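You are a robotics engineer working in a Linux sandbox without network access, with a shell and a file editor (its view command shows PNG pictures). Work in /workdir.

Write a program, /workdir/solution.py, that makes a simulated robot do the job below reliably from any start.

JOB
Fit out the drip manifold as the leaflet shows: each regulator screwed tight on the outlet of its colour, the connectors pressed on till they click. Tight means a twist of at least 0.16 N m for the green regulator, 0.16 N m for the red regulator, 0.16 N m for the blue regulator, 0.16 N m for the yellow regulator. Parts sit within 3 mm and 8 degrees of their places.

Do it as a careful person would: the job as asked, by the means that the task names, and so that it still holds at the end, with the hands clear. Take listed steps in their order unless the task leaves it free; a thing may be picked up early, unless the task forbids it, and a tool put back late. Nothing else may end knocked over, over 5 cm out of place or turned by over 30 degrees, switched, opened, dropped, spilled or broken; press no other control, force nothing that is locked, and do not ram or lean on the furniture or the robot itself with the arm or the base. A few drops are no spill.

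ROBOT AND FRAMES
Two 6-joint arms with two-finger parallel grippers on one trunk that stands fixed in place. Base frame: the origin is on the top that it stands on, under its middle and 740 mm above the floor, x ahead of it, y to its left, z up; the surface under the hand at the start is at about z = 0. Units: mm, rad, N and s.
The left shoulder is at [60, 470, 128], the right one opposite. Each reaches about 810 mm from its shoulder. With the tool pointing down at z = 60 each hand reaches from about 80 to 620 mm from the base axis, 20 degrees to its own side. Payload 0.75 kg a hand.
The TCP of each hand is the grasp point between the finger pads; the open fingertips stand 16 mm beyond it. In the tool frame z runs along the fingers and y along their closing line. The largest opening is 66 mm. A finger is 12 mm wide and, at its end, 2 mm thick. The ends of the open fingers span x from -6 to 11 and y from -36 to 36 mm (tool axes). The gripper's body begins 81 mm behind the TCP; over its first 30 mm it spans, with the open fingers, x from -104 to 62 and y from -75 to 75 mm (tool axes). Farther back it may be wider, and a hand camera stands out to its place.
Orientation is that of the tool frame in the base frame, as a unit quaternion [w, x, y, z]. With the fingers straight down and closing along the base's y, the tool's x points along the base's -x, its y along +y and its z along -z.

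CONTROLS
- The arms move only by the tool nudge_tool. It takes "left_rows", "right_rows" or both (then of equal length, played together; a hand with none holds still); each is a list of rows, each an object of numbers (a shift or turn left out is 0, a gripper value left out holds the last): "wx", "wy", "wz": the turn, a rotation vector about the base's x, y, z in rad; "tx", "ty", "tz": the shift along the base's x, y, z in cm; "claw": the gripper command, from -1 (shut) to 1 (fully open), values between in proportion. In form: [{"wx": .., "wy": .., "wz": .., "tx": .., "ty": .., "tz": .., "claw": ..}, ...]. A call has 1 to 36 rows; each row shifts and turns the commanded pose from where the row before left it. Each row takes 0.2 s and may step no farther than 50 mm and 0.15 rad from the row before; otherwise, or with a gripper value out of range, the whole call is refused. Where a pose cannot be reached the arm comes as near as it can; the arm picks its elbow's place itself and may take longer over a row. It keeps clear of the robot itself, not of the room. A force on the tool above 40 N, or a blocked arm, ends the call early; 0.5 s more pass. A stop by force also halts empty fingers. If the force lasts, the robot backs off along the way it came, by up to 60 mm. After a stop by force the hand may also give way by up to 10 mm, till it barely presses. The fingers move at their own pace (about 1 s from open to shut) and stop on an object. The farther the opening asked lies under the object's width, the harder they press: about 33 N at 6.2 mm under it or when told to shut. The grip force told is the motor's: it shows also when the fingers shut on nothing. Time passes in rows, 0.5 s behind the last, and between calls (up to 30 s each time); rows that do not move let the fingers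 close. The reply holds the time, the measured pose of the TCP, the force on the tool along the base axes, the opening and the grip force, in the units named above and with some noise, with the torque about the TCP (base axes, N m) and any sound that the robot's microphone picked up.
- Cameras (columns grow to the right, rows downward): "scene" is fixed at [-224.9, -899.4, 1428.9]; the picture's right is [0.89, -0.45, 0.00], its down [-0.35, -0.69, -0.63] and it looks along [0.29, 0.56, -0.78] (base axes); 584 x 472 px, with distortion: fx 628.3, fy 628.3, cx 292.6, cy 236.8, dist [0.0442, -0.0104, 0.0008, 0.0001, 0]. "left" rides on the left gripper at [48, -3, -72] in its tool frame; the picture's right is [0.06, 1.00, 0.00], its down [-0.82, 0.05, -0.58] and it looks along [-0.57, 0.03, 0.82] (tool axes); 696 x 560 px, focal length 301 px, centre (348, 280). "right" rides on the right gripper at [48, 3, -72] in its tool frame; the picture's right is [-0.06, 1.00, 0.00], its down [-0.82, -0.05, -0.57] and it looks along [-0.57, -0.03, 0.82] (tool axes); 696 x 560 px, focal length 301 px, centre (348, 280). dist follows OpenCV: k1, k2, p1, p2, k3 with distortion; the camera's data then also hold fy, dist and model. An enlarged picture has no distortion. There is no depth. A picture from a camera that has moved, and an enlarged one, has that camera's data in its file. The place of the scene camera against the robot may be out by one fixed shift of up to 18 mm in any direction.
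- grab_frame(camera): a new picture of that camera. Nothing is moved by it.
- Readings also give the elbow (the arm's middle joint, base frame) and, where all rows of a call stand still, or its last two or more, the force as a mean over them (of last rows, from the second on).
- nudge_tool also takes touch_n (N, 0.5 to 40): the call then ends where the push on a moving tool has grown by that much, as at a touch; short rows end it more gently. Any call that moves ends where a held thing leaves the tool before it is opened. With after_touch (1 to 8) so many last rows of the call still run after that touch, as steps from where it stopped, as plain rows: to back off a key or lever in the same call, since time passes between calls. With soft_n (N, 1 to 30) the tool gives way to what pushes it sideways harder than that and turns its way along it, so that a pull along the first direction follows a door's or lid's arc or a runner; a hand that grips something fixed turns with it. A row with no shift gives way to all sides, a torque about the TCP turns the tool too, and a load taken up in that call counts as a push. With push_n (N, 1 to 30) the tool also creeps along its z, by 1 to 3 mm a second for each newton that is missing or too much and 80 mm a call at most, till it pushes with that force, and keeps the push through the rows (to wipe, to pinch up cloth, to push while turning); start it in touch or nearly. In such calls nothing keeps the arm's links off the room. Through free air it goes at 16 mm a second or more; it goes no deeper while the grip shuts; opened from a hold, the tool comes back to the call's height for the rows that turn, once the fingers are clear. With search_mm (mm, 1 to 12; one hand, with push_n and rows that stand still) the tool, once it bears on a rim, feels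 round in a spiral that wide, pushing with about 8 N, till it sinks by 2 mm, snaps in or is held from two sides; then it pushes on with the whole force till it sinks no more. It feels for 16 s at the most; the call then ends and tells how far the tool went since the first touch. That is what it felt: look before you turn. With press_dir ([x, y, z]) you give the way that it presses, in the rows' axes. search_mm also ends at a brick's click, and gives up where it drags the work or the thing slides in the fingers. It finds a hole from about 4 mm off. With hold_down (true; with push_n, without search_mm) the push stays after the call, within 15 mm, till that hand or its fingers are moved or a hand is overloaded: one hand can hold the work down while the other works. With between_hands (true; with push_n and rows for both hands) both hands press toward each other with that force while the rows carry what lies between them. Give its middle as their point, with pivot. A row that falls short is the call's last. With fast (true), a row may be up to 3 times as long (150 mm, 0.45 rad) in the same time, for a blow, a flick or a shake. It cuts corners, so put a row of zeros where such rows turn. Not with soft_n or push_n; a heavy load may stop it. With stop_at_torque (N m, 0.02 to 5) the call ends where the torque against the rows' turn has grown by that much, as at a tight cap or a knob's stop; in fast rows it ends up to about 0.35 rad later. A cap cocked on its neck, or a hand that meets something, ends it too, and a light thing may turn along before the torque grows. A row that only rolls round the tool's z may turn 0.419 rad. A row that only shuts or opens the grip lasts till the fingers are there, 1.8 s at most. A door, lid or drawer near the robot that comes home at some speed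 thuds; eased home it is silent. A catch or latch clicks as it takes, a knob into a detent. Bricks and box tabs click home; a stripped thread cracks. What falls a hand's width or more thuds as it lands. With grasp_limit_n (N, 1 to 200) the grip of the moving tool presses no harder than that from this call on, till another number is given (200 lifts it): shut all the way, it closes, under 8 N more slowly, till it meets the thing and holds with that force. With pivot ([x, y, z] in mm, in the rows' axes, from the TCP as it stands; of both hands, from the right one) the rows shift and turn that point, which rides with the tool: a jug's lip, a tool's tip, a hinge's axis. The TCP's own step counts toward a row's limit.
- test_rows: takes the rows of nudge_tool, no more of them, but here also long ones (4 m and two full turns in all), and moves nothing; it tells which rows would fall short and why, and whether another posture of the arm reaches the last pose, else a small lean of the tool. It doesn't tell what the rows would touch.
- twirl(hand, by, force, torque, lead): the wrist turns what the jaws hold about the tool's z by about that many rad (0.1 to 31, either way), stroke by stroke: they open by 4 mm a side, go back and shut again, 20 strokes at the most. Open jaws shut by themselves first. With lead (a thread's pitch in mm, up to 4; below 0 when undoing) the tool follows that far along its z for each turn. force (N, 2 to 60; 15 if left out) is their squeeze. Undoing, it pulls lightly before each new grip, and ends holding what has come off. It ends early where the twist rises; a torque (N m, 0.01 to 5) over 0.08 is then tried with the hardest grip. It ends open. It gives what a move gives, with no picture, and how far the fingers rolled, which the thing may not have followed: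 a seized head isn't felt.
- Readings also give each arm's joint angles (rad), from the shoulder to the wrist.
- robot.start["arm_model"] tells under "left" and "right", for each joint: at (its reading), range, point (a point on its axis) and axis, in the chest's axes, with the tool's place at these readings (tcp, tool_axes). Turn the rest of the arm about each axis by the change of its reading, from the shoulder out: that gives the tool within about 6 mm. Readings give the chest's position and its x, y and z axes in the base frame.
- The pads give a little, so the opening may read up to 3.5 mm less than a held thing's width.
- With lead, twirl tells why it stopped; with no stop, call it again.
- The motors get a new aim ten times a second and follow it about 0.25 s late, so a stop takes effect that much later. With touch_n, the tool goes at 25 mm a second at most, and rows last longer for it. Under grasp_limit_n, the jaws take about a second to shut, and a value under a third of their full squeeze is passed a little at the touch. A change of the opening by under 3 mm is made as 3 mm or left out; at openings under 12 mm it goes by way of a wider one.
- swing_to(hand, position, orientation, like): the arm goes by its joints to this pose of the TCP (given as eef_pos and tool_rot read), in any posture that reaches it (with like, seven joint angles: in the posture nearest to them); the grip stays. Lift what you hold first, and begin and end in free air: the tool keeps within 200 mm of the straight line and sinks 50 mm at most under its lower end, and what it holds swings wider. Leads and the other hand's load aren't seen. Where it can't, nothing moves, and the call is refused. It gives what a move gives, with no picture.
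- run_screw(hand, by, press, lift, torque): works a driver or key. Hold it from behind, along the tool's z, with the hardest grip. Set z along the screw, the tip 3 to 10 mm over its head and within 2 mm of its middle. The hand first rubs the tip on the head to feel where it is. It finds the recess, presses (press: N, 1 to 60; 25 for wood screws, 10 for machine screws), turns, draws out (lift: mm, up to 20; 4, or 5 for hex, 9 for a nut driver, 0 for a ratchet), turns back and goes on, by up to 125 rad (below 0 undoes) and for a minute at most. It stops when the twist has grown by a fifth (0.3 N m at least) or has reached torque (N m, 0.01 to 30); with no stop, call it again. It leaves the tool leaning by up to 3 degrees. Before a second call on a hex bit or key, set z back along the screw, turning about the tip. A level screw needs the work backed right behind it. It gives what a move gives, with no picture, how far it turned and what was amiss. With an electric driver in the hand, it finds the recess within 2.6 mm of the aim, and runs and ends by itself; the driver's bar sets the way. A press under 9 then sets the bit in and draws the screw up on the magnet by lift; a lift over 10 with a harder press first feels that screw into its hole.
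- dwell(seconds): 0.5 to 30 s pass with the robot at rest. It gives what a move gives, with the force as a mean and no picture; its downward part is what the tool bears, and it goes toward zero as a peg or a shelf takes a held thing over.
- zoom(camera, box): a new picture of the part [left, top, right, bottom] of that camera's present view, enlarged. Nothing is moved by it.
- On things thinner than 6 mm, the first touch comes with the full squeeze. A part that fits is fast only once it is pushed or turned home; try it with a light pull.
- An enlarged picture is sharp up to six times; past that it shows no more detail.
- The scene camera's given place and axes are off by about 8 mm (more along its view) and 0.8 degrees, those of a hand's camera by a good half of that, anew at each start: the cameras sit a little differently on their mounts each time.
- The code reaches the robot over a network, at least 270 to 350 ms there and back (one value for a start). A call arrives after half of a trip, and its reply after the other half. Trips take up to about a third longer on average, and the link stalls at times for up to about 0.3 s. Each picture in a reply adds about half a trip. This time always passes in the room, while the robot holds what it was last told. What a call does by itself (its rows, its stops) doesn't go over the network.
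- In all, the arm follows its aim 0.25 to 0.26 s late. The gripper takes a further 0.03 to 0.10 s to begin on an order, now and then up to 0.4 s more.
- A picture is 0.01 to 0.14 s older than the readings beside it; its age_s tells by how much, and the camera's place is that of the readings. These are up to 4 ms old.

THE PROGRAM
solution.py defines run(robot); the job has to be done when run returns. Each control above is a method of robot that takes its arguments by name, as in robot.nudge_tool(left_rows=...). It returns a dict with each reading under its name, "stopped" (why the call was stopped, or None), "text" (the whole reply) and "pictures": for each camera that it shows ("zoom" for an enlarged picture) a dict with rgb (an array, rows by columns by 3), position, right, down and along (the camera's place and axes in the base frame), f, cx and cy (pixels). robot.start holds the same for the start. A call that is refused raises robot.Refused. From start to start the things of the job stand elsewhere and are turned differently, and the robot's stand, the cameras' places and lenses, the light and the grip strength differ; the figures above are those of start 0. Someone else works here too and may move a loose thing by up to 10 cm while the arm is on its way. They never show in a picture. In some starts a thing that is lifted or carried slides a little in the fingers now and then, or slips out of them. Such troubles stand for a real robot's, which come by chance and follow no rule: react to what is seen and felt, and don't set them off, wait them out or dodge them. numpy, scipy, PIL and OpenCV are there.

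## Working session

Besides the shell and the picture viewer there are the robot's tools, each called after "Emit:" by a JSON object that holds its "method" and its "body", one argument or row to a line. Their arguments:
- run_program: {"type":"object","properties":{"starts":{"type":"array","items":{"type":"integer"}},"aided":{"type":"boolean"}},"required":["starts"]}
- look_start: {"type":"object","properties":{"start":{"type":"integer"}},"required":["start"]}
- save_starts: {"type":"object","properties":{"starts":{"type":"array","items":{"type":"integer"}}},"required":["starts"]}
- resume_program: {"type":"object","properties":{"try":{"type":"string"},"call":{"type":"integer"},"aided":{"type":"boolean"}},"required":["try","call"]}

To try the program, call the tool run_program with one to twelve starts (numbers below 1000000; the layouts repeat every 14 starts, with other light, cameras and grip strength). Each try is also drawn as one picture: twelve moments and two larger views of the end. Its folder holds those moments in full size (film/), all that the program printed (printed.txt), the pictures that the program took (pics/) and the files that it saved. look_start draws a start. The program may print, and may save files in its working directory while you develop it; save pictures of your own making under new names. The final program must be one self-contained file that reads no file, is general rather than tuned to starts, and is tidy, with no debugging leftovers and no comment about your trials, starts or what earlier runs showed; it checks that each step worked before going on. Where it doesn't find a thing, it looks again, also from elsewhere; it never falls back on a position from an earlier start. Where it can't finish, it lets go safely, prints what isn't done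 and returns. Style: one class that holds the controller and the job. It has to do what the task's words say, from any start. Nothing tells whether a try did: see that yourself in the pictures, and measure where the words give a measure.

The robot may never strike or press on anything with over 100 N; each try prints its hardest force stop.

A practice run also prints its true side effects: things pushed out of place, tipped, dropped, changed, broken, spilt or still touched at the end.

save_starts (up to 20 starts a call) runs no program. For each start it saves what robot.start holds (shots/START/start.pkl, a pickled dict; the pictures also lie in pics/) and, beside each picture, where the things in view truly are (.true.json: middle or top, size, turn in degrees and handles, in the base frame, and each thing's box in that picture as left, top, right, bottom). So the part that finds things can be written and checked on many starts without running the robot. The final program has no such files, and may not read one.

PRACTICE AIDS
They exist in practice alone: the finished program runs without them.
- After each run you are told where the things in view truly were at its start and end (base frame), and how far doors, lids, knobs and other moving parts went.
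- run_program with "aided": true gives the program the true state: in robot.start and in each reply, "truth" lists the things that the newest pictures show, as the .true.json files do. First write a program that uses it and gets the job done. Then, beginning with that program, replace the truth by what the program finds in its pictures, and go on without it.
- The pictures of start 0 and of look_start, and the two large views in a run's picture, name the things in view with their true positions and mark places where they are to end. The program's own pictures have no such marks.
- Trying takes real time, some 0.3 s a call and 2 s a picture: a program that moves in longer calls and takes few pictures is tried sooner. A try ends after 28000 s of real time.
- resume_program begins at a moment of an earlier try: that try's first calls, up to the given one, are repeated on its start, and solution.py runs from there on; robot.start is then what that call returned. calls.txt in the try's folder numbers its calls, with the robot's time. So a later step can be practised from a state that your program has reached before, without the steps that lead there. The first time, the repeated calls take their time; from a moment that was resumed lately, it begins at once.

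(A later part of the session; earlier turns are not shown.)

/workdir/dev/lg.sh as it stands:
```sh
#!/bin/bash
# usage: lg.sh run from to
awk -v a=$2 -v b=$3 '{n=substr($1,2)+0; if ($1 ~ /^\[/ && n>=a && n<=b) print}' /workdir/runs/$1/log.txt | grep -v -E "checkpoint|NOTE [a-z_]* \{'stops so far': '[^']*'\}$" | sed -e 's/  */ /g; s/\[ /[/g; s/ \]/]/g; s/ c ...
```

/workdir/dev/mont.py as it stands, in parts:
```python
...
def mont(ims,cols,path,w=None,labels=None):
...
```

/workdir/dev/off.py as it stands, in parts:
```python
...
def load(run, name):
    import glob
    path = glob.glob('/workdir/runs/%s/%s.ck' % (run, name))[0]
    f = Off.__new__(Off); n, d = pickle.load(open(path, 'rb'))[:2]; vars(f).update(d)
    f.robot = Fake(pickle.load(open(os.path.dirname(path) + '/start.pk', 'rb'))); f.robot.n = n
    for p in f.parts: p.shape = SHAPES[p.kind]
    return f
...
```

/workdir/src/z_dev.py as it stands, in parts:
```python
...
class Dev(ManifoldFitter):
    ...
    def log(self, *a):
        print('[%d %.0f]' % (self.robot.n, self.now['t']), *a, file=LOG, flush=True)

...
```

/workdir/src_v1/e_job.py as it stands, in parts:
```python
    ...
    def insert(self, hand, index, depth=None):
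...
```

```bash
cd /workdir; ls runs; ls runs/011_start10 | head -80; for s in 1 3 5 6 9 10; do echo == $s; cat runs/011_start$s/printed.txt | tail -12; grep -c MISHAP runs/011_start$s/log.txt; done; cat dev/mm.py dev/t8.py dev/mont.py
```

```text
002_start0
003_start0
004_start0
004_start2
004_start4
004_start7
005_start5
005_start8
006_start8
007_start0
008_start0
009_start0
010_start0
011_start1
011_start10
011_start3
011_start5
011_start6
011_start9
calls.txt
collar0_269.ck
collar0_299.ck
collar1_219.ck
collar2_243.ck
collar3_329.ck
connector0_650.ck
connector0_677.ck
connector1_564.ck
connector1_590.ck
connector2_620.ck
connector3_705.ck
connector3_741.ck
film
film.png
log.txt
mishap_547.ck
mishap_739.ck
mishap_744.ck
ov
pics
printed.txt
regulator0_486.ck
regulator1_358.ck
regulator2_415.ck
regulator2_441.ck
regulator3_531.ck
solution.py
start.pk
strainer0_133.ck
strainer1_43.ck
strainer2_74.ck
strainer2_98.ck
strainer3_161.ck
strainer3_186.ck
tape.pkl
== 1
fitted 16
2
== 3
Not done on the blue outlet: the strainer doesn't go on.
Not done on the red outlet: no strainer is to be found.
Not done on the yellow outlet: no strainer is to be found.
Not done on the green outlet: no strainer is to be found.
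Not done on the red outlet: the collar doesn't go on.
Not done on the green outlet: the collar doesn't go on.
Not done on the red outlet: no regulator is to be found.
Not done on the green outlet: no regulator is to be found.
Not done on the green outlet: no connector is to be found.
fitted 7
33
== 5
Not done on the red outlet: no collar is to be found.
Not done on the yellow outlet: no collar is to be found.
Not done on the green outlet: no collar is to be found.
Not done on the blue outlet: the regulator doesn't go on.
Not done on the yellow outlet: no regulator is to be found.
Not done on the blue outlet: the connector doesn't go on.
Not done on the red outlet: no connector is to be found.
Not done on the yellow outlet: no connector is to be found.
Not done on the green outlet: no connector is to be found.
fitted 7
22
== 6
Not done on the green outlet: no collar is to be found.
Not done on the yellow outlet: no regulator is to be found.
Not done on the yellow outlet: no connector is to be found.
Not done on the green outlet: no connector is to be found.
fitted 12
6
== 9
Not done on the blue outlet: no strainer is to be found.
Not done on the green outlet: no strainer is to be found.
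Not done on the yellow outlet: no strainer is to be found.
Not done on the blue outlet: no regulator is to be found.
Not done on the yellow outlet: no regulator is to be found.
Not done on the red outlet: the connector doesn't go on.
Not done on the blue outlet: no connector is to be found.
Not done on the green outlet: no connector is to be found.
Not done on the yellow outlet: no connector is to be found.
fitted 7
21
== 10
Not done on the yellow outlet: no regulator is to be found.
Not done on the yellow outlet: no connector is to be found.
fitted 14
3
import sys,cv2,glob,os,pickle
sys.path.insert(0,'/workdir/dev')
from mont import mont
# usage: mm.py rundir cols width n1 n2 ...   (n -> overlay, pN -> plain picture from the tape; nearest at or before n)
d=sys.argv[1]; cols=int(sys.argv[2]); w=int(sys.argv[3]); ims=[]; names=[]
if os.path.exists('/workdir/pics/a.png'): os.remove('/workdir/pics/a.png')
ov=sorted(int(os.path.basename(g)[:-4]) for g in glob.glob(d+'/ov/*.jpg'))
plain={}
if any(a[0]=='p' for a in sys.argv[4:]):
    first=int(open(d+'/first.txt').read()) if os.path.exists(d+'/first.txt') else 0
    f=open(d+'/tape.pkl','rb'); n=first
    while True:
        try: name,kw,r=pickle.load(f)
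        except EOFError: break
        if isinstance(r,dict) and r.get('pictures'): plain[n]=list(r['pictures'].values())[0]['rgb']
        n+=1
for a in sys.argv[4:]:
    if a[0]=='p': n=max(k for k in plain if k<=int(a[1:])); ims.append(cv2.imdecode(plain[n],1)); names.append('p%d'%n)
    else: n=max(k for k in ov if k<=int(a)); ims.append(cv2.imread(d+'/ov/%04d.jpg'%n)[...,::-1]); names.append(str(n))
mont(ims,cols,'/workdir/pics/a.png',w,names)
exec(open('/workdir/dev/off.py').read())
ims=[]
for s in (1,3,5,6,9,10):
    T=tape('011_start%d'%s,40)
    for h in HANDS:
        for n in pics(T,h)[:3]:
            f=Off(decoded(T[0][2])); v=f.view(T,n); ok=f.calibrate_mount(v)
            print(s,h,n,ok,f.state[f.arms[h].slot][MOUNT]*[1,1,1,57,57,57])
            if s==3 and h=='left': ims.append(f.draw(v,[f.finger_contour(v)]))
mont(ims,3,'/workdir/pics/a.png',520)
import numpy as np, cv2
def mont(ims,cols,path,w=None,labels=None):
    out=[]
    for k,i in enumerate(ims):
        if w: i=cv2.resize(i,(w,int(w*560/696)),interpolation=cv2.INTER_AREA)
        i=np.ascontiguousarray(i).copy()
        if labels: cv2.putText(i,str(labels[k]),(4,16),0,0.55,(255,255,255),3); cv2.putText(i,str(labels[k]),(4,16),0,0.55,(0,0,0),1)
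        out.append(i)
    H=max(i.shape[0] for i in out); W=max(i.shape[1] for i in out)
    M=np.zeros((H*((len(out)+cols-1)//cols),W*cols,3),np.uint8)
    for k,i in enumerate(out): M[(k//cols)*H:(k//cols)*H+i.shape[0],(k%cols)*W:(k%cols)*W+i.shape[1]]=i
    cv2.imwrite(path,M[...,::-1])
```

```bash
cd /workdir; for s in 1 3 5 6 9 10; do echo == $s; grep -E "MISHAP|RESULT|NOTE.*(heard|left the)" runs/011_start$s/log.txt | cut -c1-150 | head -50; done
```

```text
== 1
[59 78] RESULT strainer 2 aside 1.1 above 0.2 tilt 1.8 match 0.89
[87 116] RESULT strainer 1 aside 2.6 above 0.4 tilt 4.4 match 0.82
[143 196] RESULT strainer 3 aside 0.6 above 0.1 tilt 1.0 match 0.84
[174 237] RESULT strainer 0 aside 1.9 above 0.0 tilt 2.0 match 0.83
[187 256] MISHAP the fingers don't hold the collar
[213 296] RESULT collar 2 aside 0.2 above 1.1 tilt 2.1 match 0.68
[266 373] RESULT collar 1 aside 1.7 above 0.2 tilt 0.6 match 0.90
[293 411] RESULT collar 3 aside 0.4 above -0.1 tilt 0.2 match 0.89
[305 429] MISHAP the fingers don't hold the collar
[362 514] RESULT collar 0 aside 0.4 above 0.1 tilt 0.4 match 0.93
[433 777] RESULT regulator 2 aside 1.0 above 0.2 tilt 0.9 match 0.84
[476 1016] RESULT regulator 1 aside 1.2 above 1.0 tilt 1.4 match 0.84
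[548 1221] RESULT regulator 3 aside 0.8 above 0.6 tilt 1.1 match 0.87
[590 1394] RESULT regulator 0 aside 0.8 above 1.3 tilt 0.9 match 0.81
[619 1434]   NOTE nudge_tool {'heard': 'snap'}
[623 1439] RESULT connector 2 aside 0.5 above 0.9 tilt 1.5 match 0.79
[680 1521]   NOTE nudge_tool {'heard': 'snap'}
[683 1524] RESULT connector 1 aside 0.7 above 1.3 tilt 1.4 match 0.85
[709 1564]   NOTE nudge_tool {'heard': 'snap'}
[713 1568] RESULT connector 3 aside 0.4 above 0.3 tilt 1.3 match 0.80
[772 1657]   NOTE nudge_tool {'heard': 'snap'}
[775 1661] RESULT connector 0 aside 0.7 above 1.0 tilt 1.1 match 0.87
== 3
[58 78] RESULT strainer 2 aside 1.3 above 13.3 tilt 3.3 match 0.55
[58 78] MISHAP the strainer doesn't sit on its outlet
[64 88] MISHAP the strainer isn't where it was
[98 136] RESULT strainer 2 aside 1.8 above 12.1 tilt 0.7 match 0.29
[98 136] MISHAP the strainer doesn't sit on its outlet
[104 146] MISHAP the strainer isn't where it was
[139 194] RESULT strainer 2 aside 1.1 above 13.9 tilt 0.6 match 0.32
[139 194] MISHAP the strainer doesn't sit on its outlet
[147 208] MISHAP the strainer isn't where it was
[154 216] MISHAP the strainer isn't where it was
[159 222] MISHAP the strainer isn't where it was
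[188 263] RESULT strainer 1 aside 2.4 above 9.6 tilt 2.8 match 0.48
[188 263] MISHAP the strainer doesn't sit on its outlet
[203 283] MISHAP the fingers don't hold the strainer
[212 296] MISHAP the strainer isn't where it was
[268 368] MISHAP the fingers don't hold the collar
[299 413] RESULT collar 2 aside 0.3 above 0.1 tilt 0.3 match 0.82
[312 432] MISHAP the fingers don't hold the collar
[359 501] MISHAP stopped in row 2 (left hand): the force on the tool passed its limit at 42 N (the readings are from after the stop); the commanded po
[378 526] MISHAP stopped in row 2 (left hand): the force on the tool passed its limit at 44 N (the readings are from after the stop); the commanded po
[390 543] MISHAP the fingers don't get down to the collar
[403 561] MISHAP the fingers don't get down to the collar
[422 586] MISHAP stopped in row 2 (left hand): the force on the tool passed its limit at 46 N (the readings are from after the stop); the commanded po
[435 604] MISHAP the fingers don't get down to the collar
[470 651] RESULT collar 3 aside 0.3 above -0.0 tilt 0.3 match 0.94
[487 674] MISHAP the fingers don't get down to the collar
[500 693] MISHAP the fingers don't get down to the collar
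[513 710] MISHAP the fingers don't get down to the collar
[527 729] MISHAP the fingers don't get down to the collar
[545 753] MISHAP the fingers don't get down to the collar
[557 769] MISHAP the fingers don't get down to the collar
[576 793] MISHAP the fingers don't get down to the collar
[589 811] MISHAP the fingers don't get down to the collar
[680 1218] RESULT regulator 2 aside 0.9 above 1.1 tilt 1.0 match 0.86
[698 1245] MISHAP the regulator isn't in the fingers as it was
[792 1520] RESULT regulator 3 aside 1.2 above 0.8 tilt 1.0 match 0.90
[839 1673] RESULT regulator 0 aside 3.8 above 10.8 tilt 1.1 match 0.42
[839 1673] MISHAP the regulator doesn't sit on its outlet
[861 1700] MISHAP the regulator isn't in the fingers as it was
[903 1756]   NOTE nudge_tool {'heard': 'snap', 'stops so far': '6, the hardest at 55 N'}
[907 1761] RESULT connector 2 aside 0.5 above 1.7 tilt 1.7 match 0.78
[973 1856] RESULT connector 1 aside 0.0 above -0.0 tilt 0.0 match 0.31
[973 1856] MISHAP the connector doesn't sit on its outlet
[979 1864] MISHAP the connector isn't where it was
[984 1872] MISHAP the connector isn't where it was
[1052 1972] RESULT connector 1 aside 1.6 above 1.0 tilt 0.6 match 0.85
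[1080 2013]   NOTE nudge_tool {'heard': 'snap', 'stops so far': '6, the hardest at 55 N'}
[1084 2018] RESULT connector 3 aside 0.2 above 1.0 tilt 1.4 match 0.81
== 5
[64 91] RESULT strainer 2 aside 2.1 above 0.9 tilt 2.1 match 0.47
[95 135] RESULT strainer 1 aside 1.3 above 0.6 tilt 2.4 match 0.83
[150 220] RESULT strainer 3 aside 1.1 above 0.1 tilt 2.6 match 0.85
[181 265] RESULT strainer 0 aside 1.0 above 0.8 tilt 2.6 match 0.88
[194 286] MISHAP the fingers don't hold the collar
[222 331] RESULT collar 2 aside 1.2 above 0.2 tilt 0.3 match 0.84
[261 394] MISHAP the fingers don't hold the collar
[293 449] MISHAP the collar isn't where it was
[333 516] MISHAP the collar isn't where it was
[403 618] MISHAP stopped in row 2 (left hand): the force on the tool passed its limit at 40 N (the readings are from after the stop); the commanded po
[417 637] MISHAP stopped in row 2 (left hand): the force on the tool passed its limit at 43 N (the readings are from after the stop); the commanded po
[430 656] MISHAP stopped in row 2 (left hand): the force on the tool passed its limit at 40 N (the readings are from after the stop); the commanded po
[444 675] MISHAP stopped in row 2 (left hand): the force on the tool passed its limit at 40 N (the readings are from after the stop); the commanded po
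[458 694] MISHAP stopped in row 2 (left hand): the force on the tool passed its limit at 42 N (the readings are from after the stop); the commanded po
[470 710] MISHAP stopped in row 2 (left hand): the force on the tool passed its limit at 46 N (the readings are from after the stop); the commanded po
[485 729] MISHAP stopped in row 2 (left hand): the force on the tool passed its limit at 40 N (the readings are from after the stop); the commanded po
[498 747] MISHAP stopped in row 2 (left hand): the force on the tool passed its limit at 40 N (the readings are from after the stop); the commanded po
[545 1011] RESULT regulator 1 aside 0.7 above -1.9 tilt 0.7 match 0.86
[565 1042] MISHAP the regulator isn't in the fingers as it was
[624 1287] RESULT regulator 0 aside 0.5 above -1.6 tilt 0.7 match 0.84
[659 1340] RESULT connector 2 aside 0.0 above 0.0 tilt 0.0 match 0.23
[659 1340] MISHAP the connector doesn't sit on its outlet
[664 1346] MISHAP the connector isn't where it was
[695 1395] RESULT connector 2 aside 0.0 above -0.0 tilt 0.0 match 0.21
[695 1395] MISHAP the connector doesn't sit on its outlet
[700 1402] MISHAP the connector isn't where it was
[732 1452] RESULT connector 2 aside 0.0 above -0.0 tilt 0.0 match 0.34
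[732 1452] MISHAP the connector doesn't sit on its outlet
[739 1462] MISHAP the connector isn't where it was
[744 1468] MISHAP the connector isn't where it was
[775 1518] RESULT connector 2 aside 0.0 above 0.0 tilt 0.0 match 0.41
[775 1518] MISHAP the connector doesn't sit on its outlet
[797 1549] MISHAP the connector isn't in the fingers as it was
== 6
[66 87] RESULT strainer 2 aside 1.1 above 0.4 tilt 0.3 match 0.85
[95 127] RESULT strainer 1 aside 1.2 above 0.0 tilt 3.1 match 0.85
[155 212] RESULT strainer 3 aside 2.4 above 0.3 tilt 3.6 match 0.81
[185 252] RESULT strainer 0 aside 1.1 above 0.2 tilt 1.6 match 0.86
[201 277] MISHAP the collar isn't in the fingers as it was
[230 318] RESULT collar 2 aside 0.8 above 0.0 tilt 0.5 match 0.91
[242 336] MISHAP the fingers don't hold the collar
[302 423] RESULT collar 1 aside 0.4 above 0.3 tilt 0.3 match 0.90
[329 461] RESULT collar 3 aside 0.3 above -0.2 tilt 0.3 match 0.89
[366 517] MISHAP the fingers don't hold the collar
[469 1036] RESULT regulator 2 aside 0.6 above -0.2 tilt 0.5 match 0.81
[512 1255] RESULT regulator 1 aside 0.8 above 0.3 tilt 0.7 match 0.83
[548 1308] MISHAP the regulator isn't where it was
[613 1555] RESULT regulator 0 aside 0.7 above -1.9 tilt 0.7 match 0.87
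[644 1597]   NOTE nudge_tool {'heard': 'snap'}
[647 1601] RESULT connector 2 aside 1.8 above 1.0 tilt 1.7 match 0.77
[664 1628] MISHAP stopped in row 4 (right hand): the force on the tool passed its limit at 42 N (the readings are from after the stop); the commanded 
[700 1680] MISHAP the connector isn't where it was
[758 1768]   NOTE nudge_tool {'heard': 'snap', 'stops so far': '1, the hardest at 42 N'}
[761 1772] RESULT connector 1 aside 0.5 above 1.0 tilt 1.2 match 0.86
== 9
[67 91] RESULT strainer 1 aside 1.0 above 2.0 tilt 2.0 match 0.52
[122 170] RESULT strainer 2 aside 0.9 above 3.8 tilt 0.2 match 0.38
[122 170] MISHAP the strainer doesn't sit on its outlet
[141 195] MISHAP the fingers don't hold the strainer
[160 225] MISHAP the strainer isn't in the fingers as it was
[193 277] MISHAP the strainer isn't where it was
[251 355]   NOTE nudge_tool {'stopped': 'stopped in row 1 (right hand): the held thing left the tool; the commanded pose is now the measured one', 'st
[251 355] MISHAP stopped in row 1 (right hand): the held thing left the tool; the commanded pose is now the measured one
[267 376] RESULT collar 1 aside 1.2 above 0.1 tilt 0.7 match 0.87
[293 414] RESULT collar 2 aside 0.3 above -0.1 tilt 0.4 match 0.77
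[347 496] RESULT collar 0 aside 0.9 above 0.0 tilt 0.5 match 0.91
[376 538] RESULT collar 3 aside 0.4 above -0.1 tilt 0.4 match 0.90
[422 847] RESULT regulator 1 aside 0.6 above 0.3 tilt 0.5 match 0.79
[453 894] MISHAP the regulator isn't where it was
[516 1151] RESULT regulator 0 aside 0.3 above 0.3 tilt 0.4 match 0.82
[545 1194] MISHAP the regulator isn't where it was
[601 1274] MISHAP the connector isn't where it was
[627 1315] MISHAP stopped in row 4 (right hand): the force on the tool passed its limit at 40 N (the readings are from after the stop); the commanded 
[639 1332] MISHAP stopped in row 4 (right hand): the force on the tool passed its limit at 40 N (the readings are from after the stop); the commanded 
[663 1370] MISHAP stopped in row 4 (right hand): the force on the tool passed its limit at 42 N (the readings are from after the stop); the commanded 
[674 1384] MISHAP stopped in row 2 (right hand): the force on the tool passed its limit at 40 N (the readings are from after the stop); the commanded 
[685 1398] MISHAP stopped in row 3 (right hand): the force on the tool passed its limit at 42 N (the readings are from after the stop); the commanded 
[695 1411] MISHAP stopped in row 2 (right hand): the force on the tool passed its limit at 42 N (the readings are from after the stop); the commanded 
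[717 1443] RESULT connector 2 aside 0.0 above -0.0 tilt 0.0 match 0.36
[717 1443] MISHAP the connector doesn't sit on its outlet
[722 1449] MISHAP the connector isn't where it was
[752 1496] RESULT connector 2 aside 0.0 above -0.0 tilt 0.0 match 0.42
[752 1496] MISHAP the connector doesn't sit on its outlet
[781 1537] RESULT connector 2 aside 2.1 above 10.2 tilt 1.0 match 0.74
[781 1537] MISHAP the connector doesn't sit on its outlet
[814 1582] RESULT connector 2 aside 0.0 above -0.0 tilt 0.0 match 0.31
[814 1582] MISHAP the connector doesn't sit on its outlet
[845 1626] RESULT connector 2 aside 0.0 above -0.0 tilt 0.0 match 0.26
[845 1626] MISHAP the connector doesn't sit on its outlet
[849 1630] MISHAP the connector isn't where it was
== 10
[74 99] RESULT strainer 1 aside 1.1 above 0.1 tilt 0.1 match 0.87
[133 183] RESULT strainer 2 aside 0.5 above 0.8 tilt 1.5 match 0.86
[161 222] RESULT strainer 0 aside 1.1 above -0.2 tilt 0.6 match 0.83
[219 306] RESULT strainer 3 aside 1.0 above 0.8 tilt 1.5 match 0.91
[243 341] RESULT collar 1 aside 0.9 above 0.5 tilt 1.1 match 0.90
[269 377] RESULT collar 2 aside 0.6 above -0.2 tilt 0.4 match 0.87
[329 463] RESULT collar 0 aside 0.7 above 0.1 tilt 0.8 match 0.87
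[358 503] RESULT collar 3 aside 0.6 above -0.1 tilt 0.2 match 0.91
[415 871] RESULT regulator 1 aside 0.9 above 1.1 tilt 0.6 match 0.88
[486 1126] RESULT regulator 2 aside 0.4 above 0.3 tilt 0.4 match 0.80
[531 1332] RESULT regulator 0 aside 0.9 above 0.4 tilt 0.6 match 0.88
[547 1356]   NOTE nudge_tool {'stopped': 'stopped in row 5 (left hand): the held thing left the tool; the commanded pose is now the measured one', 'he
[547 1356] MISHAP stopped in row 5 (left hand): the held thing left the tool; the commanded pose is now the measured one
[617 1454]   NOTE nudge_tool {'heard': 'snap'}
[620 1458] RESULT connector 1 aside 0.7 above 1.6 tilt 1.2 match 0.74
[646 1498]   NOTE nudge_tool {'heard': 'snap'}
[650 1502] RESULT connector 2 aside 0.6 above 0.7 tilt 1.1 match 0.77
[702 1584]   NOTE nudge_tool {'heard': 'snap'}
[705 1588] RESULT connector 0 aside 0.5 above 1.5 tilt 1.1 match 0.88
[739 1640] RESULT connector 3 aside 0.0 above -0.0 tilt 0.0 match 0.35
[739 1640] MISHAP the connector doesn't sit on its outlet
[744 1647] MISHAP the connector isn't where it was
```

View /workdir/runs/011_start10/film.png

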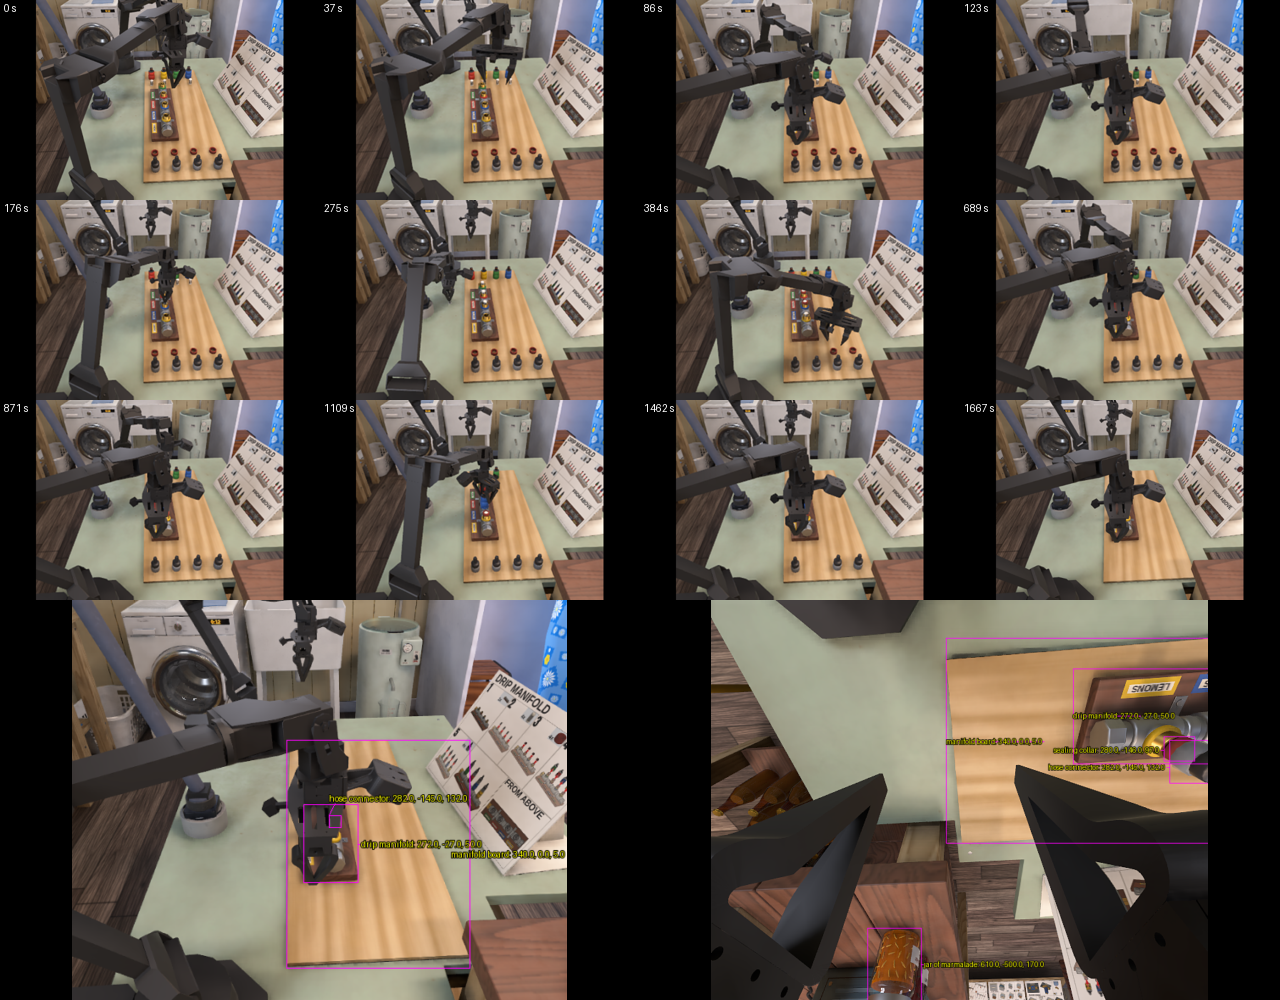

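```bash
cd /workdir; dev/lg.sh 011_start10 531 565 200; ls runs/011_start10/film
```

```text
[531 1332] fast True
[531 1332] RESULT regulator 0 aside 0.9 above 0.4 tilt 0.6 match 0.88
[531 1332] PICK left regulator yellow [295.13 285.45 9.]
[532 1334] glide l [20.57 198.73 2.65] -> [-1.09 2.6 -7.88] [0.72 0.1 -0.44] F [3.7, -2.6, 1.4] 
[533 1336] glide l [-1.09 2.6 -68.01] -> [2.97 -1.37 -4.53] [0.67 0.35 0.31] F [0.6, -0.5, 2.0] 
[534 1336] fit left reg0.86 fin1.00
[535 1338] glide l [3.61 -3.3 -24.61] -> [-1.03 -1.23 -0.12] [-0.1 0.12 -0.31] F [0.0, -0.3, 1.5] 
[536 1338] fit left reg0.85 fin1.00
[537 1340] glide l [-0.85 -1.01 -4.25] -> [-0.3 0.69 0.11] [0.13 0.04 0.09] F [0.5, -0.6, 2.2] 
[538 1342] glide l [-0.3 0.69 -12.] -> [0.54 -0.05 -0.23] [0.07 -0.04 0.06] F [0.4, -0.2, 2.3] 
[539 1343] glide l [0.54 -0.05 -12.] -> [-0.03 0.39 0.19] [0.11 0.01 0.13] F [0.2, 0.0, 2.1] 
[540 1344] glide l [-0.03 0.39 -12.] -> [0.33 -0.13 0.51] [0.04 -0.07 -0.13] F [0.7, -0.7, 1.7] 
[541 1346] glide l [0.33 -0.13 -3.79] -> [-0.17 -0.19 -0.34] [-0.11 0.17 -0.06] F [1.0, -0.3, 2.5] 
[542 1347] glide l [-0.17 -0.19 -3.54] -> [-0.42 -0.06 0.77] [-0.24 0.07 0.01] F [0.7, -0.3, 1.4] 
[543 1348] glide l [-0.42 -0.06 -5.] -> [0.33 0.44 -1.12] [-0.05 -0.03 -0.04] F [0.4, -0.7, 2.5] 
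[544 1349] glide l [0.33 0.44 -2.15] -> [0.04 0.51 0.32] [0.05 -0.01 -0.07] F [-0.3, 0.0, 1.8] 
[545 1351] grip l 0 -> 32.6 24.3
[545 1351] picked [0.28 -0. 39.71] [0.11 -0.14]
[545 1351] SET DOWN left [115. 60. 0.]
[546 1354] glide l [0. 0. 103.73] -> [2.39 -0.6 9.15] [-0.86 -1.35 0.34] F [-0.7, 0.4, -3.0] 
[547 1356] NOTE nudge_tool {'stopped': 'stopped in row 5 (left hand): the held thing left the tool; the commanded pose is now the measured one', 'heard': 'thud', 'stopped in row 5 (left hand)': 'the h
[547 1356] glide l [-178.04 -226.44 -0.85] -> [-103.14 -133.95 -4.99] [-0.46 -0.19 -0.06] F [-1.2, 1.5, -1.8] stopped in row 5 (left hand): the held thing left the tool; the commanded pose is now the 
[547 1356] MISHAP stopped in row 5 (left hand): the held thing left the tool; the commanded pose is now the measured one
[548 1356] fit left reg0.18 man0.96
[548 1356] fit left reg0.20 man0.96
[548 1356] fit left reg0.23 man0.92
[548 1356] hold [0.28 -0. 39.71] [0.11 -0.14] gap 0.0 0.23
[549 1358] grip l 66 -> 65.5 0.1
[550 1360] glide l [0. 0. 31.96] -> [0.05 -0.28 7.03] [-0.87 -0.41 -0.09] F [0.5, -0.5, -3.3] 
[551 1361] grip r 66 -> 65.9 0.1
[552 1362] glide l [30.96 57.11 56.62] -> [-0.38 2.16 -0.15] [0.35 -0.12 -0.05] F [0.7, -0.3, -2.6] 
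[553 1362] fit left reg0.80 reg0.71 man0.93 man0.97 fin1.00
[554 1365] glide l [89.46 42.62 -10.52] -> [3.41 -1.02 -5.67] [0.51 0.52 0.37] F [-2.9, 1.5, -1.5] 
[555 1365] fit left fin0.99
[556 1367] glide l [83.61 -22.07 -5.34] -> [-1.5 1.33 1.61] [0.19 -0.17 -0.39] F [-3.6, 2.1, -1.9] 
[557 1367] fit left fin1.00
[558 1369] glide l [-191.43 111. 1.71] -> [-4.71 0.72 -5.08] [0.4 0.35 0.11] F [2.4, -1.4, 2.0] 
[559 1371] glide r [21.41 129.12 6.3] -> [2.2 2.9 3.18] [0.7 -0.21 0.08] F [-1.2, -2.3, -1.1] 
[560 1371] fit right col0.61 reg0.56 reg0.76 con0.64 con0.72 con0.76 con0.41 man0.98 man0.93 man0.95 fin0.99
[561 1373] glide r [92.64 -37.93 -5.7] -> [-0.41 -1.22 -0.59] [-0.07 0.09 -0.39] F [-2.6, -2.2, -1.9] 
[562 1373] fit right con0.80 con0.81 con0.64 con0.63 fin0.98
[563 1375] glide r [80.15 17.82 -1.97] -> [-0.59 -0.62 0.73] [0.03 -0.29 0.5] F [-4.1, -1.3, -2.3] 
[564 1375] fit right con0.60 con0.82 fin0.93
[564 1375] PICK right connector dark [293.81 -340.3 8.99]
[565 1378] glide r [-124.94 -71.23 -104.09] -> [-2.63 -2. -3.01] [-0.21 -0.33 -0.25] F [2.6, 2.3, -0.9] 
00_0s.png
01_37s.png
02_86s.png
03_123s.png
04_176s.png
05_275s.png
06_384s.png
07_689s.png
08_871s.png
09_1109s.png
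10_1462s.png
11_1667s.png
```

```bash
cd /workdir; python3 - <<'E'
import cv2,sys
sys.path.insert(0,'dev')
a=cv2.imread('runs/011_start10/film/10_1462s.png'); b=cv2.imread('runs/011_start10/film/11_1667s.png'); print(a.shape)
import numpy as np
cv2.imwrite('pics/b.png',np.hstack([a,b]))
E
python3 dev/mm.py runs/011_start10 3 520 p548 p553 p555 p557 p560 p536
```

```text
(400, 640, 3)
```

View /workdir/pics/b.png

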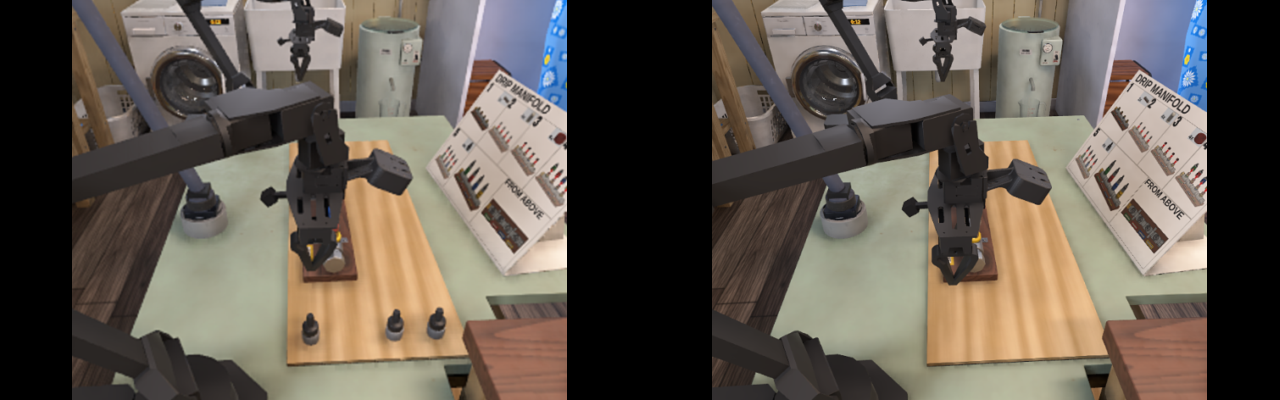

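View /workdir/pics/a.png

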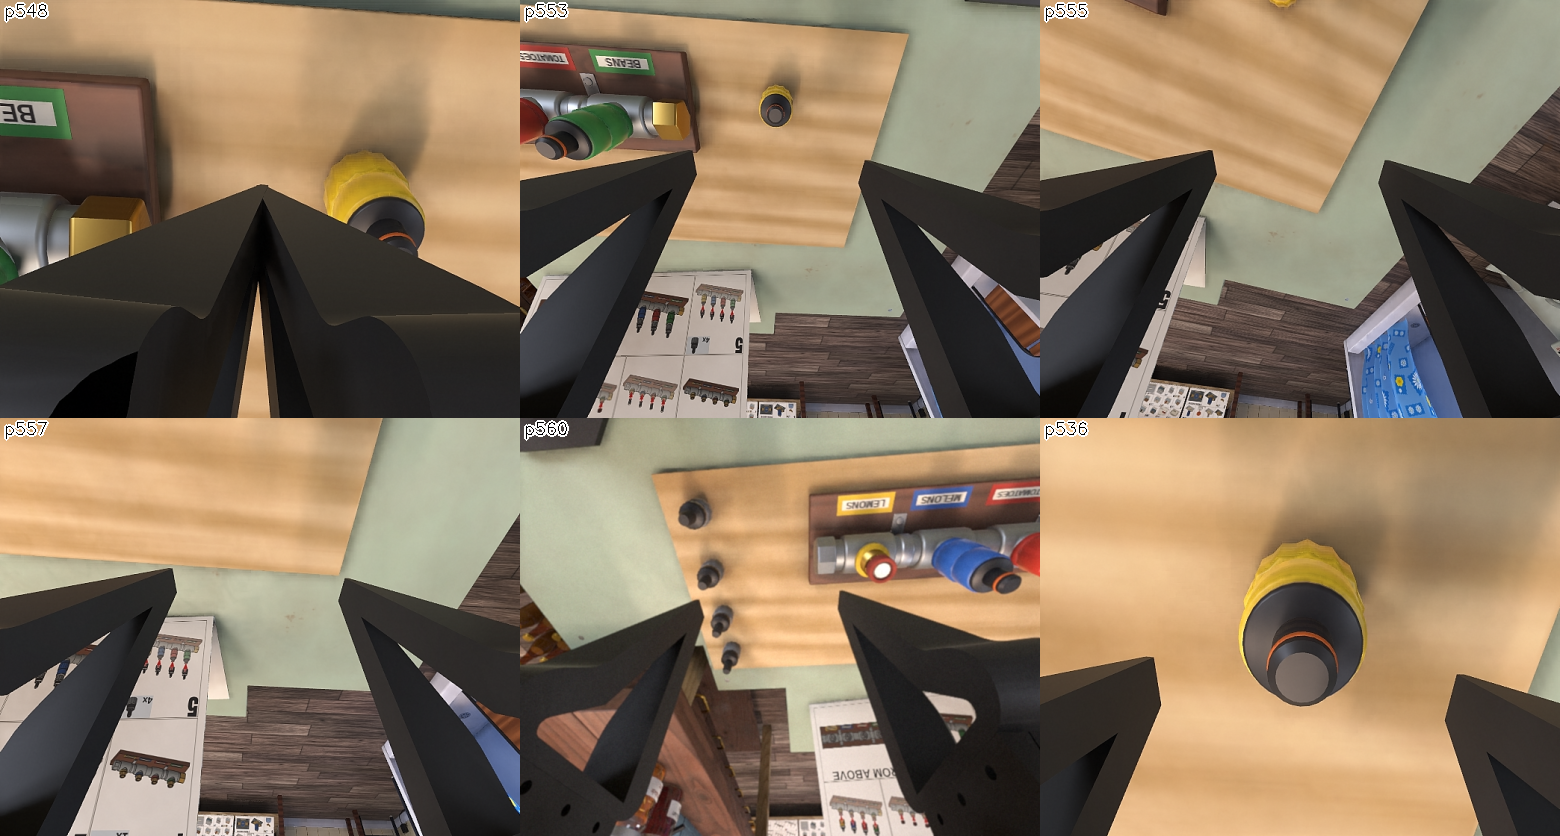

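```bash
cd /workdir; for s in 1 3 5 6 9 10; do echo == $s; grep -E "PICK|picked| hold " runs/011_start$s/log.txt | sed -e 's/  */ /g; s/\[ /[/g; s/ \]/]/g' | python3 -c "
import sys,re
last=None
for l in sys.stdin:
    if 'PICK' in l: kind=l.split()[3:5]; continue
    m=re.findall(r'\[([^\]]*)\]',l); v=[float(x) for x in m[1].split()]+[float(x) for x in m[2].split()]
    if 'picked' in l: last=v; continue
    d=[a-b for a,b in zip(v,last)]
    mt=float(l.split()[-1])
    if max(abs(x) for x in d[:3])>2 or max(abs(x) for x in d[3:])>3 or mt<0.6: print(m[0],kind,' '.join('%.1f'%x for x in v),'| d',' '.join('%.1f'%x for x in d),l.split()[-2:])
    last=v
"; done; python3 -c "
import pickle
s=pickle.load(open('/workdir/shots/0/start.pkl','rb'))
import numpy as np
m=s['arm_model']['left']
for k in m: print(k,m[k])
"
```

```text
== 1
== 3
46 64 ['left', 'strainer'] 2.8 -3.2 35.1 -0.2 0.0 | d 0.1 -3.2 -0.4 -0.3 -0.1 ['15.0', '0.76']
82 116 ['left', 'strainer'] 3.3 -3.0 35.9 -0.0 -0.9 | d -0.1 -3.0 -0.2 -0.0 -0.9 ['15.0', '0.71']
122 174 ['left', 'strainer'] 1.7 -3.1 34.0 0.1 -0.4 | d 0.2 -3.1 0.4 0.0 -0.4 ['15.0', '0.74']
176 249 ['left', 'strainer'] 2.1 -3.1 36.1 -0.2 -0.4 | d 0.1 -3.1 -0.3 -0.1 -0.2 ['15.4', '0.76']
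== 5
112 164 ['left', 'strainer'] 1.5 0.2 36.2 1.9 -0.5 | d 0.3 -0.0 0.1 -0.6 0.1 ['15.1', '0.57']
== 6
201 277 ['right', 'collar'] 2.7 0.0 17.2 0.1 -0.2 | d 0.0 0.0 0.0 0.0 0.0 ['22.4', '0.18']
203 280 ['right', 'collar'] 2.7 0.0 17.2 0.1 -0.2 | d 0.0 0.0 0.0 0.0 0.0 ['22.4', '0.07']
== 9
82 114 ['left', 'strainer'] 0.5 0.6 36.9 2.5 -1.0 | d -1.7 0.6 0.9 2.5 -1.0 ['15.1', '0.58']
84 116 ['left', 'strainer'] 0.4 0.6 36.9 2.6 -1.1 | d -0.0 0.0 0.1 0.1 -0.1 ['15.1', '0.54']
== 10
548 1356 ['left', 'regulator'] 0.3 -0.0 39.7 0.1 -0.1 | d 0.0 0.0 0.0 0.0 0.0 ['0.0', '0.23']
at [0.90164, 0.29845, 0.0, 0.99466, -0.00052, 1.86401, 0.89518]
range [[-3.05433, 3.05433], [-1.81514, 1.22173], [0.0, 0.0], [0.03491, 3.10669], [-3.05433, 3.05433], [-1.8326, 2.19911], [-3.05433, 3.05433]]
point [[60.0, 470.0, -48.0], [60.0, 470.0, 0.0], [60.0, 470.0, 0.0], [150.0, 356.2, 269.3], [269.4, 205.3, 324.1], [329.0, 129.9, 351.5], [328.1, 131.2, 246.7]]
axis [[0.0, 0.0, -1.0], [0.7843, 0.6203, 0.0], [0.0, 0.0, 0.0], [0.7843, 0.6203, 0.0], [-0.5966, 0.7543, -0.274], [0.7842, 0.6205, 0.0005], [0.0093, -0.0125, 0.9999]]
slides [False, False, False, False, False, False, False]
tcp [327.2, 132.4, 151.7]
tool_axes [[-0.9999, 0.0054, 0.0085], [0.0055, 0.9999, 0.0125], [-0.0085, 0.0125, -0.9999]]Traceback (most recent call last):
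  File "<string>", line 6, in <module>
    m=re.findall(r'\[([^\]]*)\]',l); v=[float(x) for x in m[1].split()]+[float(x) for x in m[2].split()]
                                                          ~^^^
IndexError: list index out of range
Traceback (most recent call last):
  File "<string>", line 6, in <module>
    m=re.findall(r'\[([^\]]*)\]',l); v=[float(x) for x in m[1].split()]+[float(x) for x in m[2].split()]
                                                          ~^^^
IndexError: list index out of range
Traceback (most recent call last):
  File "<string>", line 6, in <module>
    m=re.findall(r'\[([^\]]*)\]',l); v=[float(x) for x in m[1].split()]+[float(x) for x in m[2].split()]
                                                          ~^^^
IndexError: list index out of range
Traceback (most recent call last):
  File "<string>", line 6, in <module>
    m=re.findall(r'\[([^\]]*)\]',l); v=[float(x) for x in m[1].split()]+[float(x) for x in m[2].split()]
                                                          ~^^^
IndexError: list index out of range
Traceback (most recent call last):
  File "<string>", line 6, in <module>
    m=re.findall(r'\[([^\]]*)\]',l); v=[float(x) for x in m[1].split()]+[float(x) for x in m[2].split()]
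                                                          ~^^^
IndexError: list index out of range
```

```bash
cd /workdir; cat > dev/holds.py <<'E'
import sys,re
for run in sys.argv[1:]:
    print('==',run); last=None
    for l in open('/workdir/runs/%s/log.txt'%run):
        w=l.split()
        if len(w)<3: continue
        if w[2]=='PICK': kind=w[3:5]; continue
        if w[2] not in ('picked','hold'): continue
        m=re.findall(r'\[([^\]]*)\]',l); v=[float(x) for x in m[1].split()]+[float(x) for x in m[2].split()]
        if w[2]=='picked' or last is None: last=v; continue
        d=[a-b for a,b in zip(v,last)]
        mt=float(w[-1])
        if max(abs(x) for x in d[:3])>2 or max(abs(x) for x in d[3:])>3 or mt<0.6: print(m[0],*kind,' '.join('%.1f'%x for x in v),'| d',' '.join('%.1f'%x for x in d),*w[-2:])
        last=v
E
python3 dev/holds.py 011_start{1,3,5,6,9,10}
```

```text
== 011_start1
381 543 left regulator 0.7 -0.1 42.3 1.3 0.6 | d 0.7 -0.1 1.5 1.2 0.8 32.8 0.52
383 545 left regulator 0.7 -0.1 42.5 1.2 0.6 | d -0.0 -0.0 0.2 -0.1 0.0 32.8 0.50
734 1603 right connector 2.2 -0.2 37.2 0.1 0.3 | d -0.0 -0.0 -0.0 0.0 0.0 25.5 0.58
== 011_start3
46 64 left strainer 2.8 -3.2 35.1 -0.2 0.0 | d 0.1 -3.2 -0.4 -0.3 -0.1 15.0 0.76
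82 116 left strainer 3.3 -3.0 35.9 -0.0 -0.9 | d -0.1 -3.0 -0.2 -0.0 -0.9 15.0 0.71
122 174 left strainer 1.7 -3.1 34.0 0.1 -0.4 | d 0.2 -3.1 0.4 0.0 -0.4 15.0 0.74
176 249 left strainer 2.1 -3.1 36.1 -0.2 -0.4 | d 0.1 -3.1 -0.3 -0.1 -0.2 15.4 0.76
612 847 left regulator -2.5 -2.9 39.8 0.8 -0.1 | d -0.2 -2.9 0.2 0.1 -0.4 35.8 0.87
698 1245 left regulator -0.1 0.0 39.2 -0.0 -0.2 | d 0.0 0.0 0.0 0.0 0.0 35.8 0.40
699 1245 left regulator -0.1 0.0 39.2 -0.0 -0.2 | d 0.0 0.0 0.0 0.0 0.0 35.8 0.40
733 1294 left regulator -0.4 -2.9 39.7 -0.1 -0.4 | d -0.2 -2.9 0.4 -0.2 -0.6 35.8 0.86
810 1546 left regulator 1.4 -2.5 43.7 -1.3 0.2 | d 1.4 -2.5 2.6 -1.2 0.1 35.8 0.44
812 1548 left regulator 1.4 -2.5 44.0 -0.8 0.0 | d 0.0 -0.0 0.3 0.5 -0.2 35.8 0.43
861 1700 left regulator 0.0 0.0 40.6 -0.9 0.3 | d 0.0 0.0 0.0 0.0 0.0 33.0 0.25
862 1700 left regulator 0.0 0.0 40.6 -0.9 0.3 | d 0.0 0.0 0.0 0.0 0.0 33.0 0.28
954 1829 left connector 2.4 -2.7 36.3 -0.3 -0.7 | d 0.5 -2.7 -0.9 -0.1 -0.6 28.8 0.76
1034 1946 left connector 1.8 -2.8 37.4 -0.3 -0.7 | d 0.4 -2.8 -0.6 -0.2 -0.7 28.8 0.79
== 011_start5
112 164 left strainer 1.5 0.2 36.2 1.9 -0.5 | d 0.3 -0.0 0.1 -0.6 0.1 15.1 0.57
499 747 left regulator 7.1 0.0 40.8 -13.8 -0.2 | d 0.0 0.0 0.0 0.0 0.0 33.7 0.32
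565 1042 left regulator 0.3 -0.0 39.8 -0.1 -0.0 | d 0.0 0.0 0.0 0.0 0.0 35.9 0.34
566 1042 left regulator 0.3 -0.0 39.8 -0.1 -0.0 | d 0.0 0.0 0.0 0.0 0.0 35.9 0.32
797 1549 right connector 2.6 -0.0 38.8 -0.5 -0.2 | d 0.0 0.0 0.0 0.0 0.0 25.5 0.17
799 1551 right connector 2.6 -0.0 38.8 -0.5 -0.2 | d 0.0 0.0 0.0 0.0 0.0 25.5 0.18
== 011_start6
201 277 right collar 2.7 0.0 17.2 0.1 -0.2 | d 0.0 0.0 0.0 0.0 0.0 22.4 0.18
203 280 right collar 2.7 0.0 17.2 0.1 -0.2 | d 0.0 0.0 0.0 0.0 0.0 22.4 0.07
666 1629 right connector 2.0 0.7 38.0 0.8 -1.4 | d 0.0 0.0 0.0 0.0 0.0 26.5 0.39
722 1716 right connector 1.6 0.6 36.8 0.8 -0.8 | d 0.0 0.6 -1.1 0.7 -0.6 25.5 0.55
== 011_start9
82 114 left strainer 0.5 0.6 36.9 2.5 -1.0 | d -1.7 0.6 0.9 2.5 -1.0 15.1 0.58
84 116 left strainer 0.4 0.6 36.9 2.6 -1.1 | d -0.0 0.0 0.1 0.1 -0.1 15.1 0.54
160 225 left strainer 0.5 -0.0 35.0 0.2 0.1 | d 0.0 0.0 0.0 0.0 0.0 15.1 0.35
161 225 left strainer 0.5 -0.0 35.0 0.2 0.1 | d 0.0 0.0 0.0 0.0 0.0 15.1 0.39
182 260 left strainer 1.5 0.2 35.6 0.6 -0.5 | d -0.2 -0.0 0.0 0.3 0.0 15.1 0.52
308 440 right collar 2.3 0.1 13.0 4.1 0.7 | d 0.6 0.1 -3.3 4.0 0.5 22.7 0.70
536 1180 left regulator -0.1 -0.1 39.8 0.3 0.0 | d -0.2 0.0 0.2 0.4 0.0 35.8 0.48
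581 1245 right connector 1.1 -0.1 38.1 0.7 -0.1 | d -0.8 -0.1 0.3 0.5 0.1 25.6 0.56
583 1248 right connector 1.0 -0.1 38.0 0.8 -0.0 | d -0.1 -0.0 -0.1 0.1 0.0 25.6 0.54
629 1316 right connector 0.5 -1.1 35.6 5.6 2.5 | d -2.1 -0.6 -1.2 5.3 1.6 25.7 0.64
641 1333 right connector 0.2 -1.2 35.6 5.9 2.5 | d 0.0 0.0 0.0 0.0 0.0 25.6 0.34
662 1368 right connector -0.8 -0.7 36.8 1.7 1.9 | d -2.2 -0.4 0.3 1.4 1.5 25.6 0.57
669 1377 right connector -0.1 -1.1 36.7 1.1 2.2 | d -1.3 0.1 0.5 0.8 -0.2 25.6 0.56
680 1391 right connector 0.9 -1.1 35.9 0.6 1.6 | d -0.2 0.1 -0.2 0.4 -0.1 25.4 0.52
682 1393 right connector 1.1 -1.0 35.9 0.3 1.6 | d 0.2 0.0 0.0 -0.2 -0.1 25.4 0.58
687 1399 right connector -0.5 -0.2 35.3 0.1 0.7 | d -1.6 0.8 -0.5 -0.3 -0.9 25.4 0.44
691 1405 right connector -0.5 -0.2 35.5 0.4 0.6 | d -0.1 0.0 0.1 0.3 -0.1 25.4 0.45
697 1412 right connector -0.4 -0.3 35.7 2.2 0.3 | d -1.1 0.0 -0.0 1.0 -0.0 25.6 0.57
767 1515 right connector 2.1 -0.1 36.2 -0.2 0.0 | d 0.3 -0.1 -2.8 0.2 0.5 25.6 0.81
829 1602 right connector 2.2 -0.0 36.6 -0.4 0.1 | d 0.1 -0.0 -2.1 0.3 0.2 25.4 0.79
== 011_start10
548 1356 left regulator 0.3 -0.0 39.7 0.1 -0.1 | d 0.0 0.0 0.0 0.0 0.0 0.0 0.23
```

```bash
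cd /workdir; python3 - <<'E'
import sys,cv2,glob,os
sys.path.insert(0,'dev')
from mont import mont
L=[(1,381),(1,734),(3,698),(5,565),(5,112),(6,201),(6,666),(6,722),(9,82),(9,160),(9,536),(9,581)]
ims=[cv2.imread('runs/011_start%d/ov/%04d.jpg'%x)[...,::-1] for x in L]
mont(ims,4,'pics/a.png',480,L)
E
```

```text
(no output)
```

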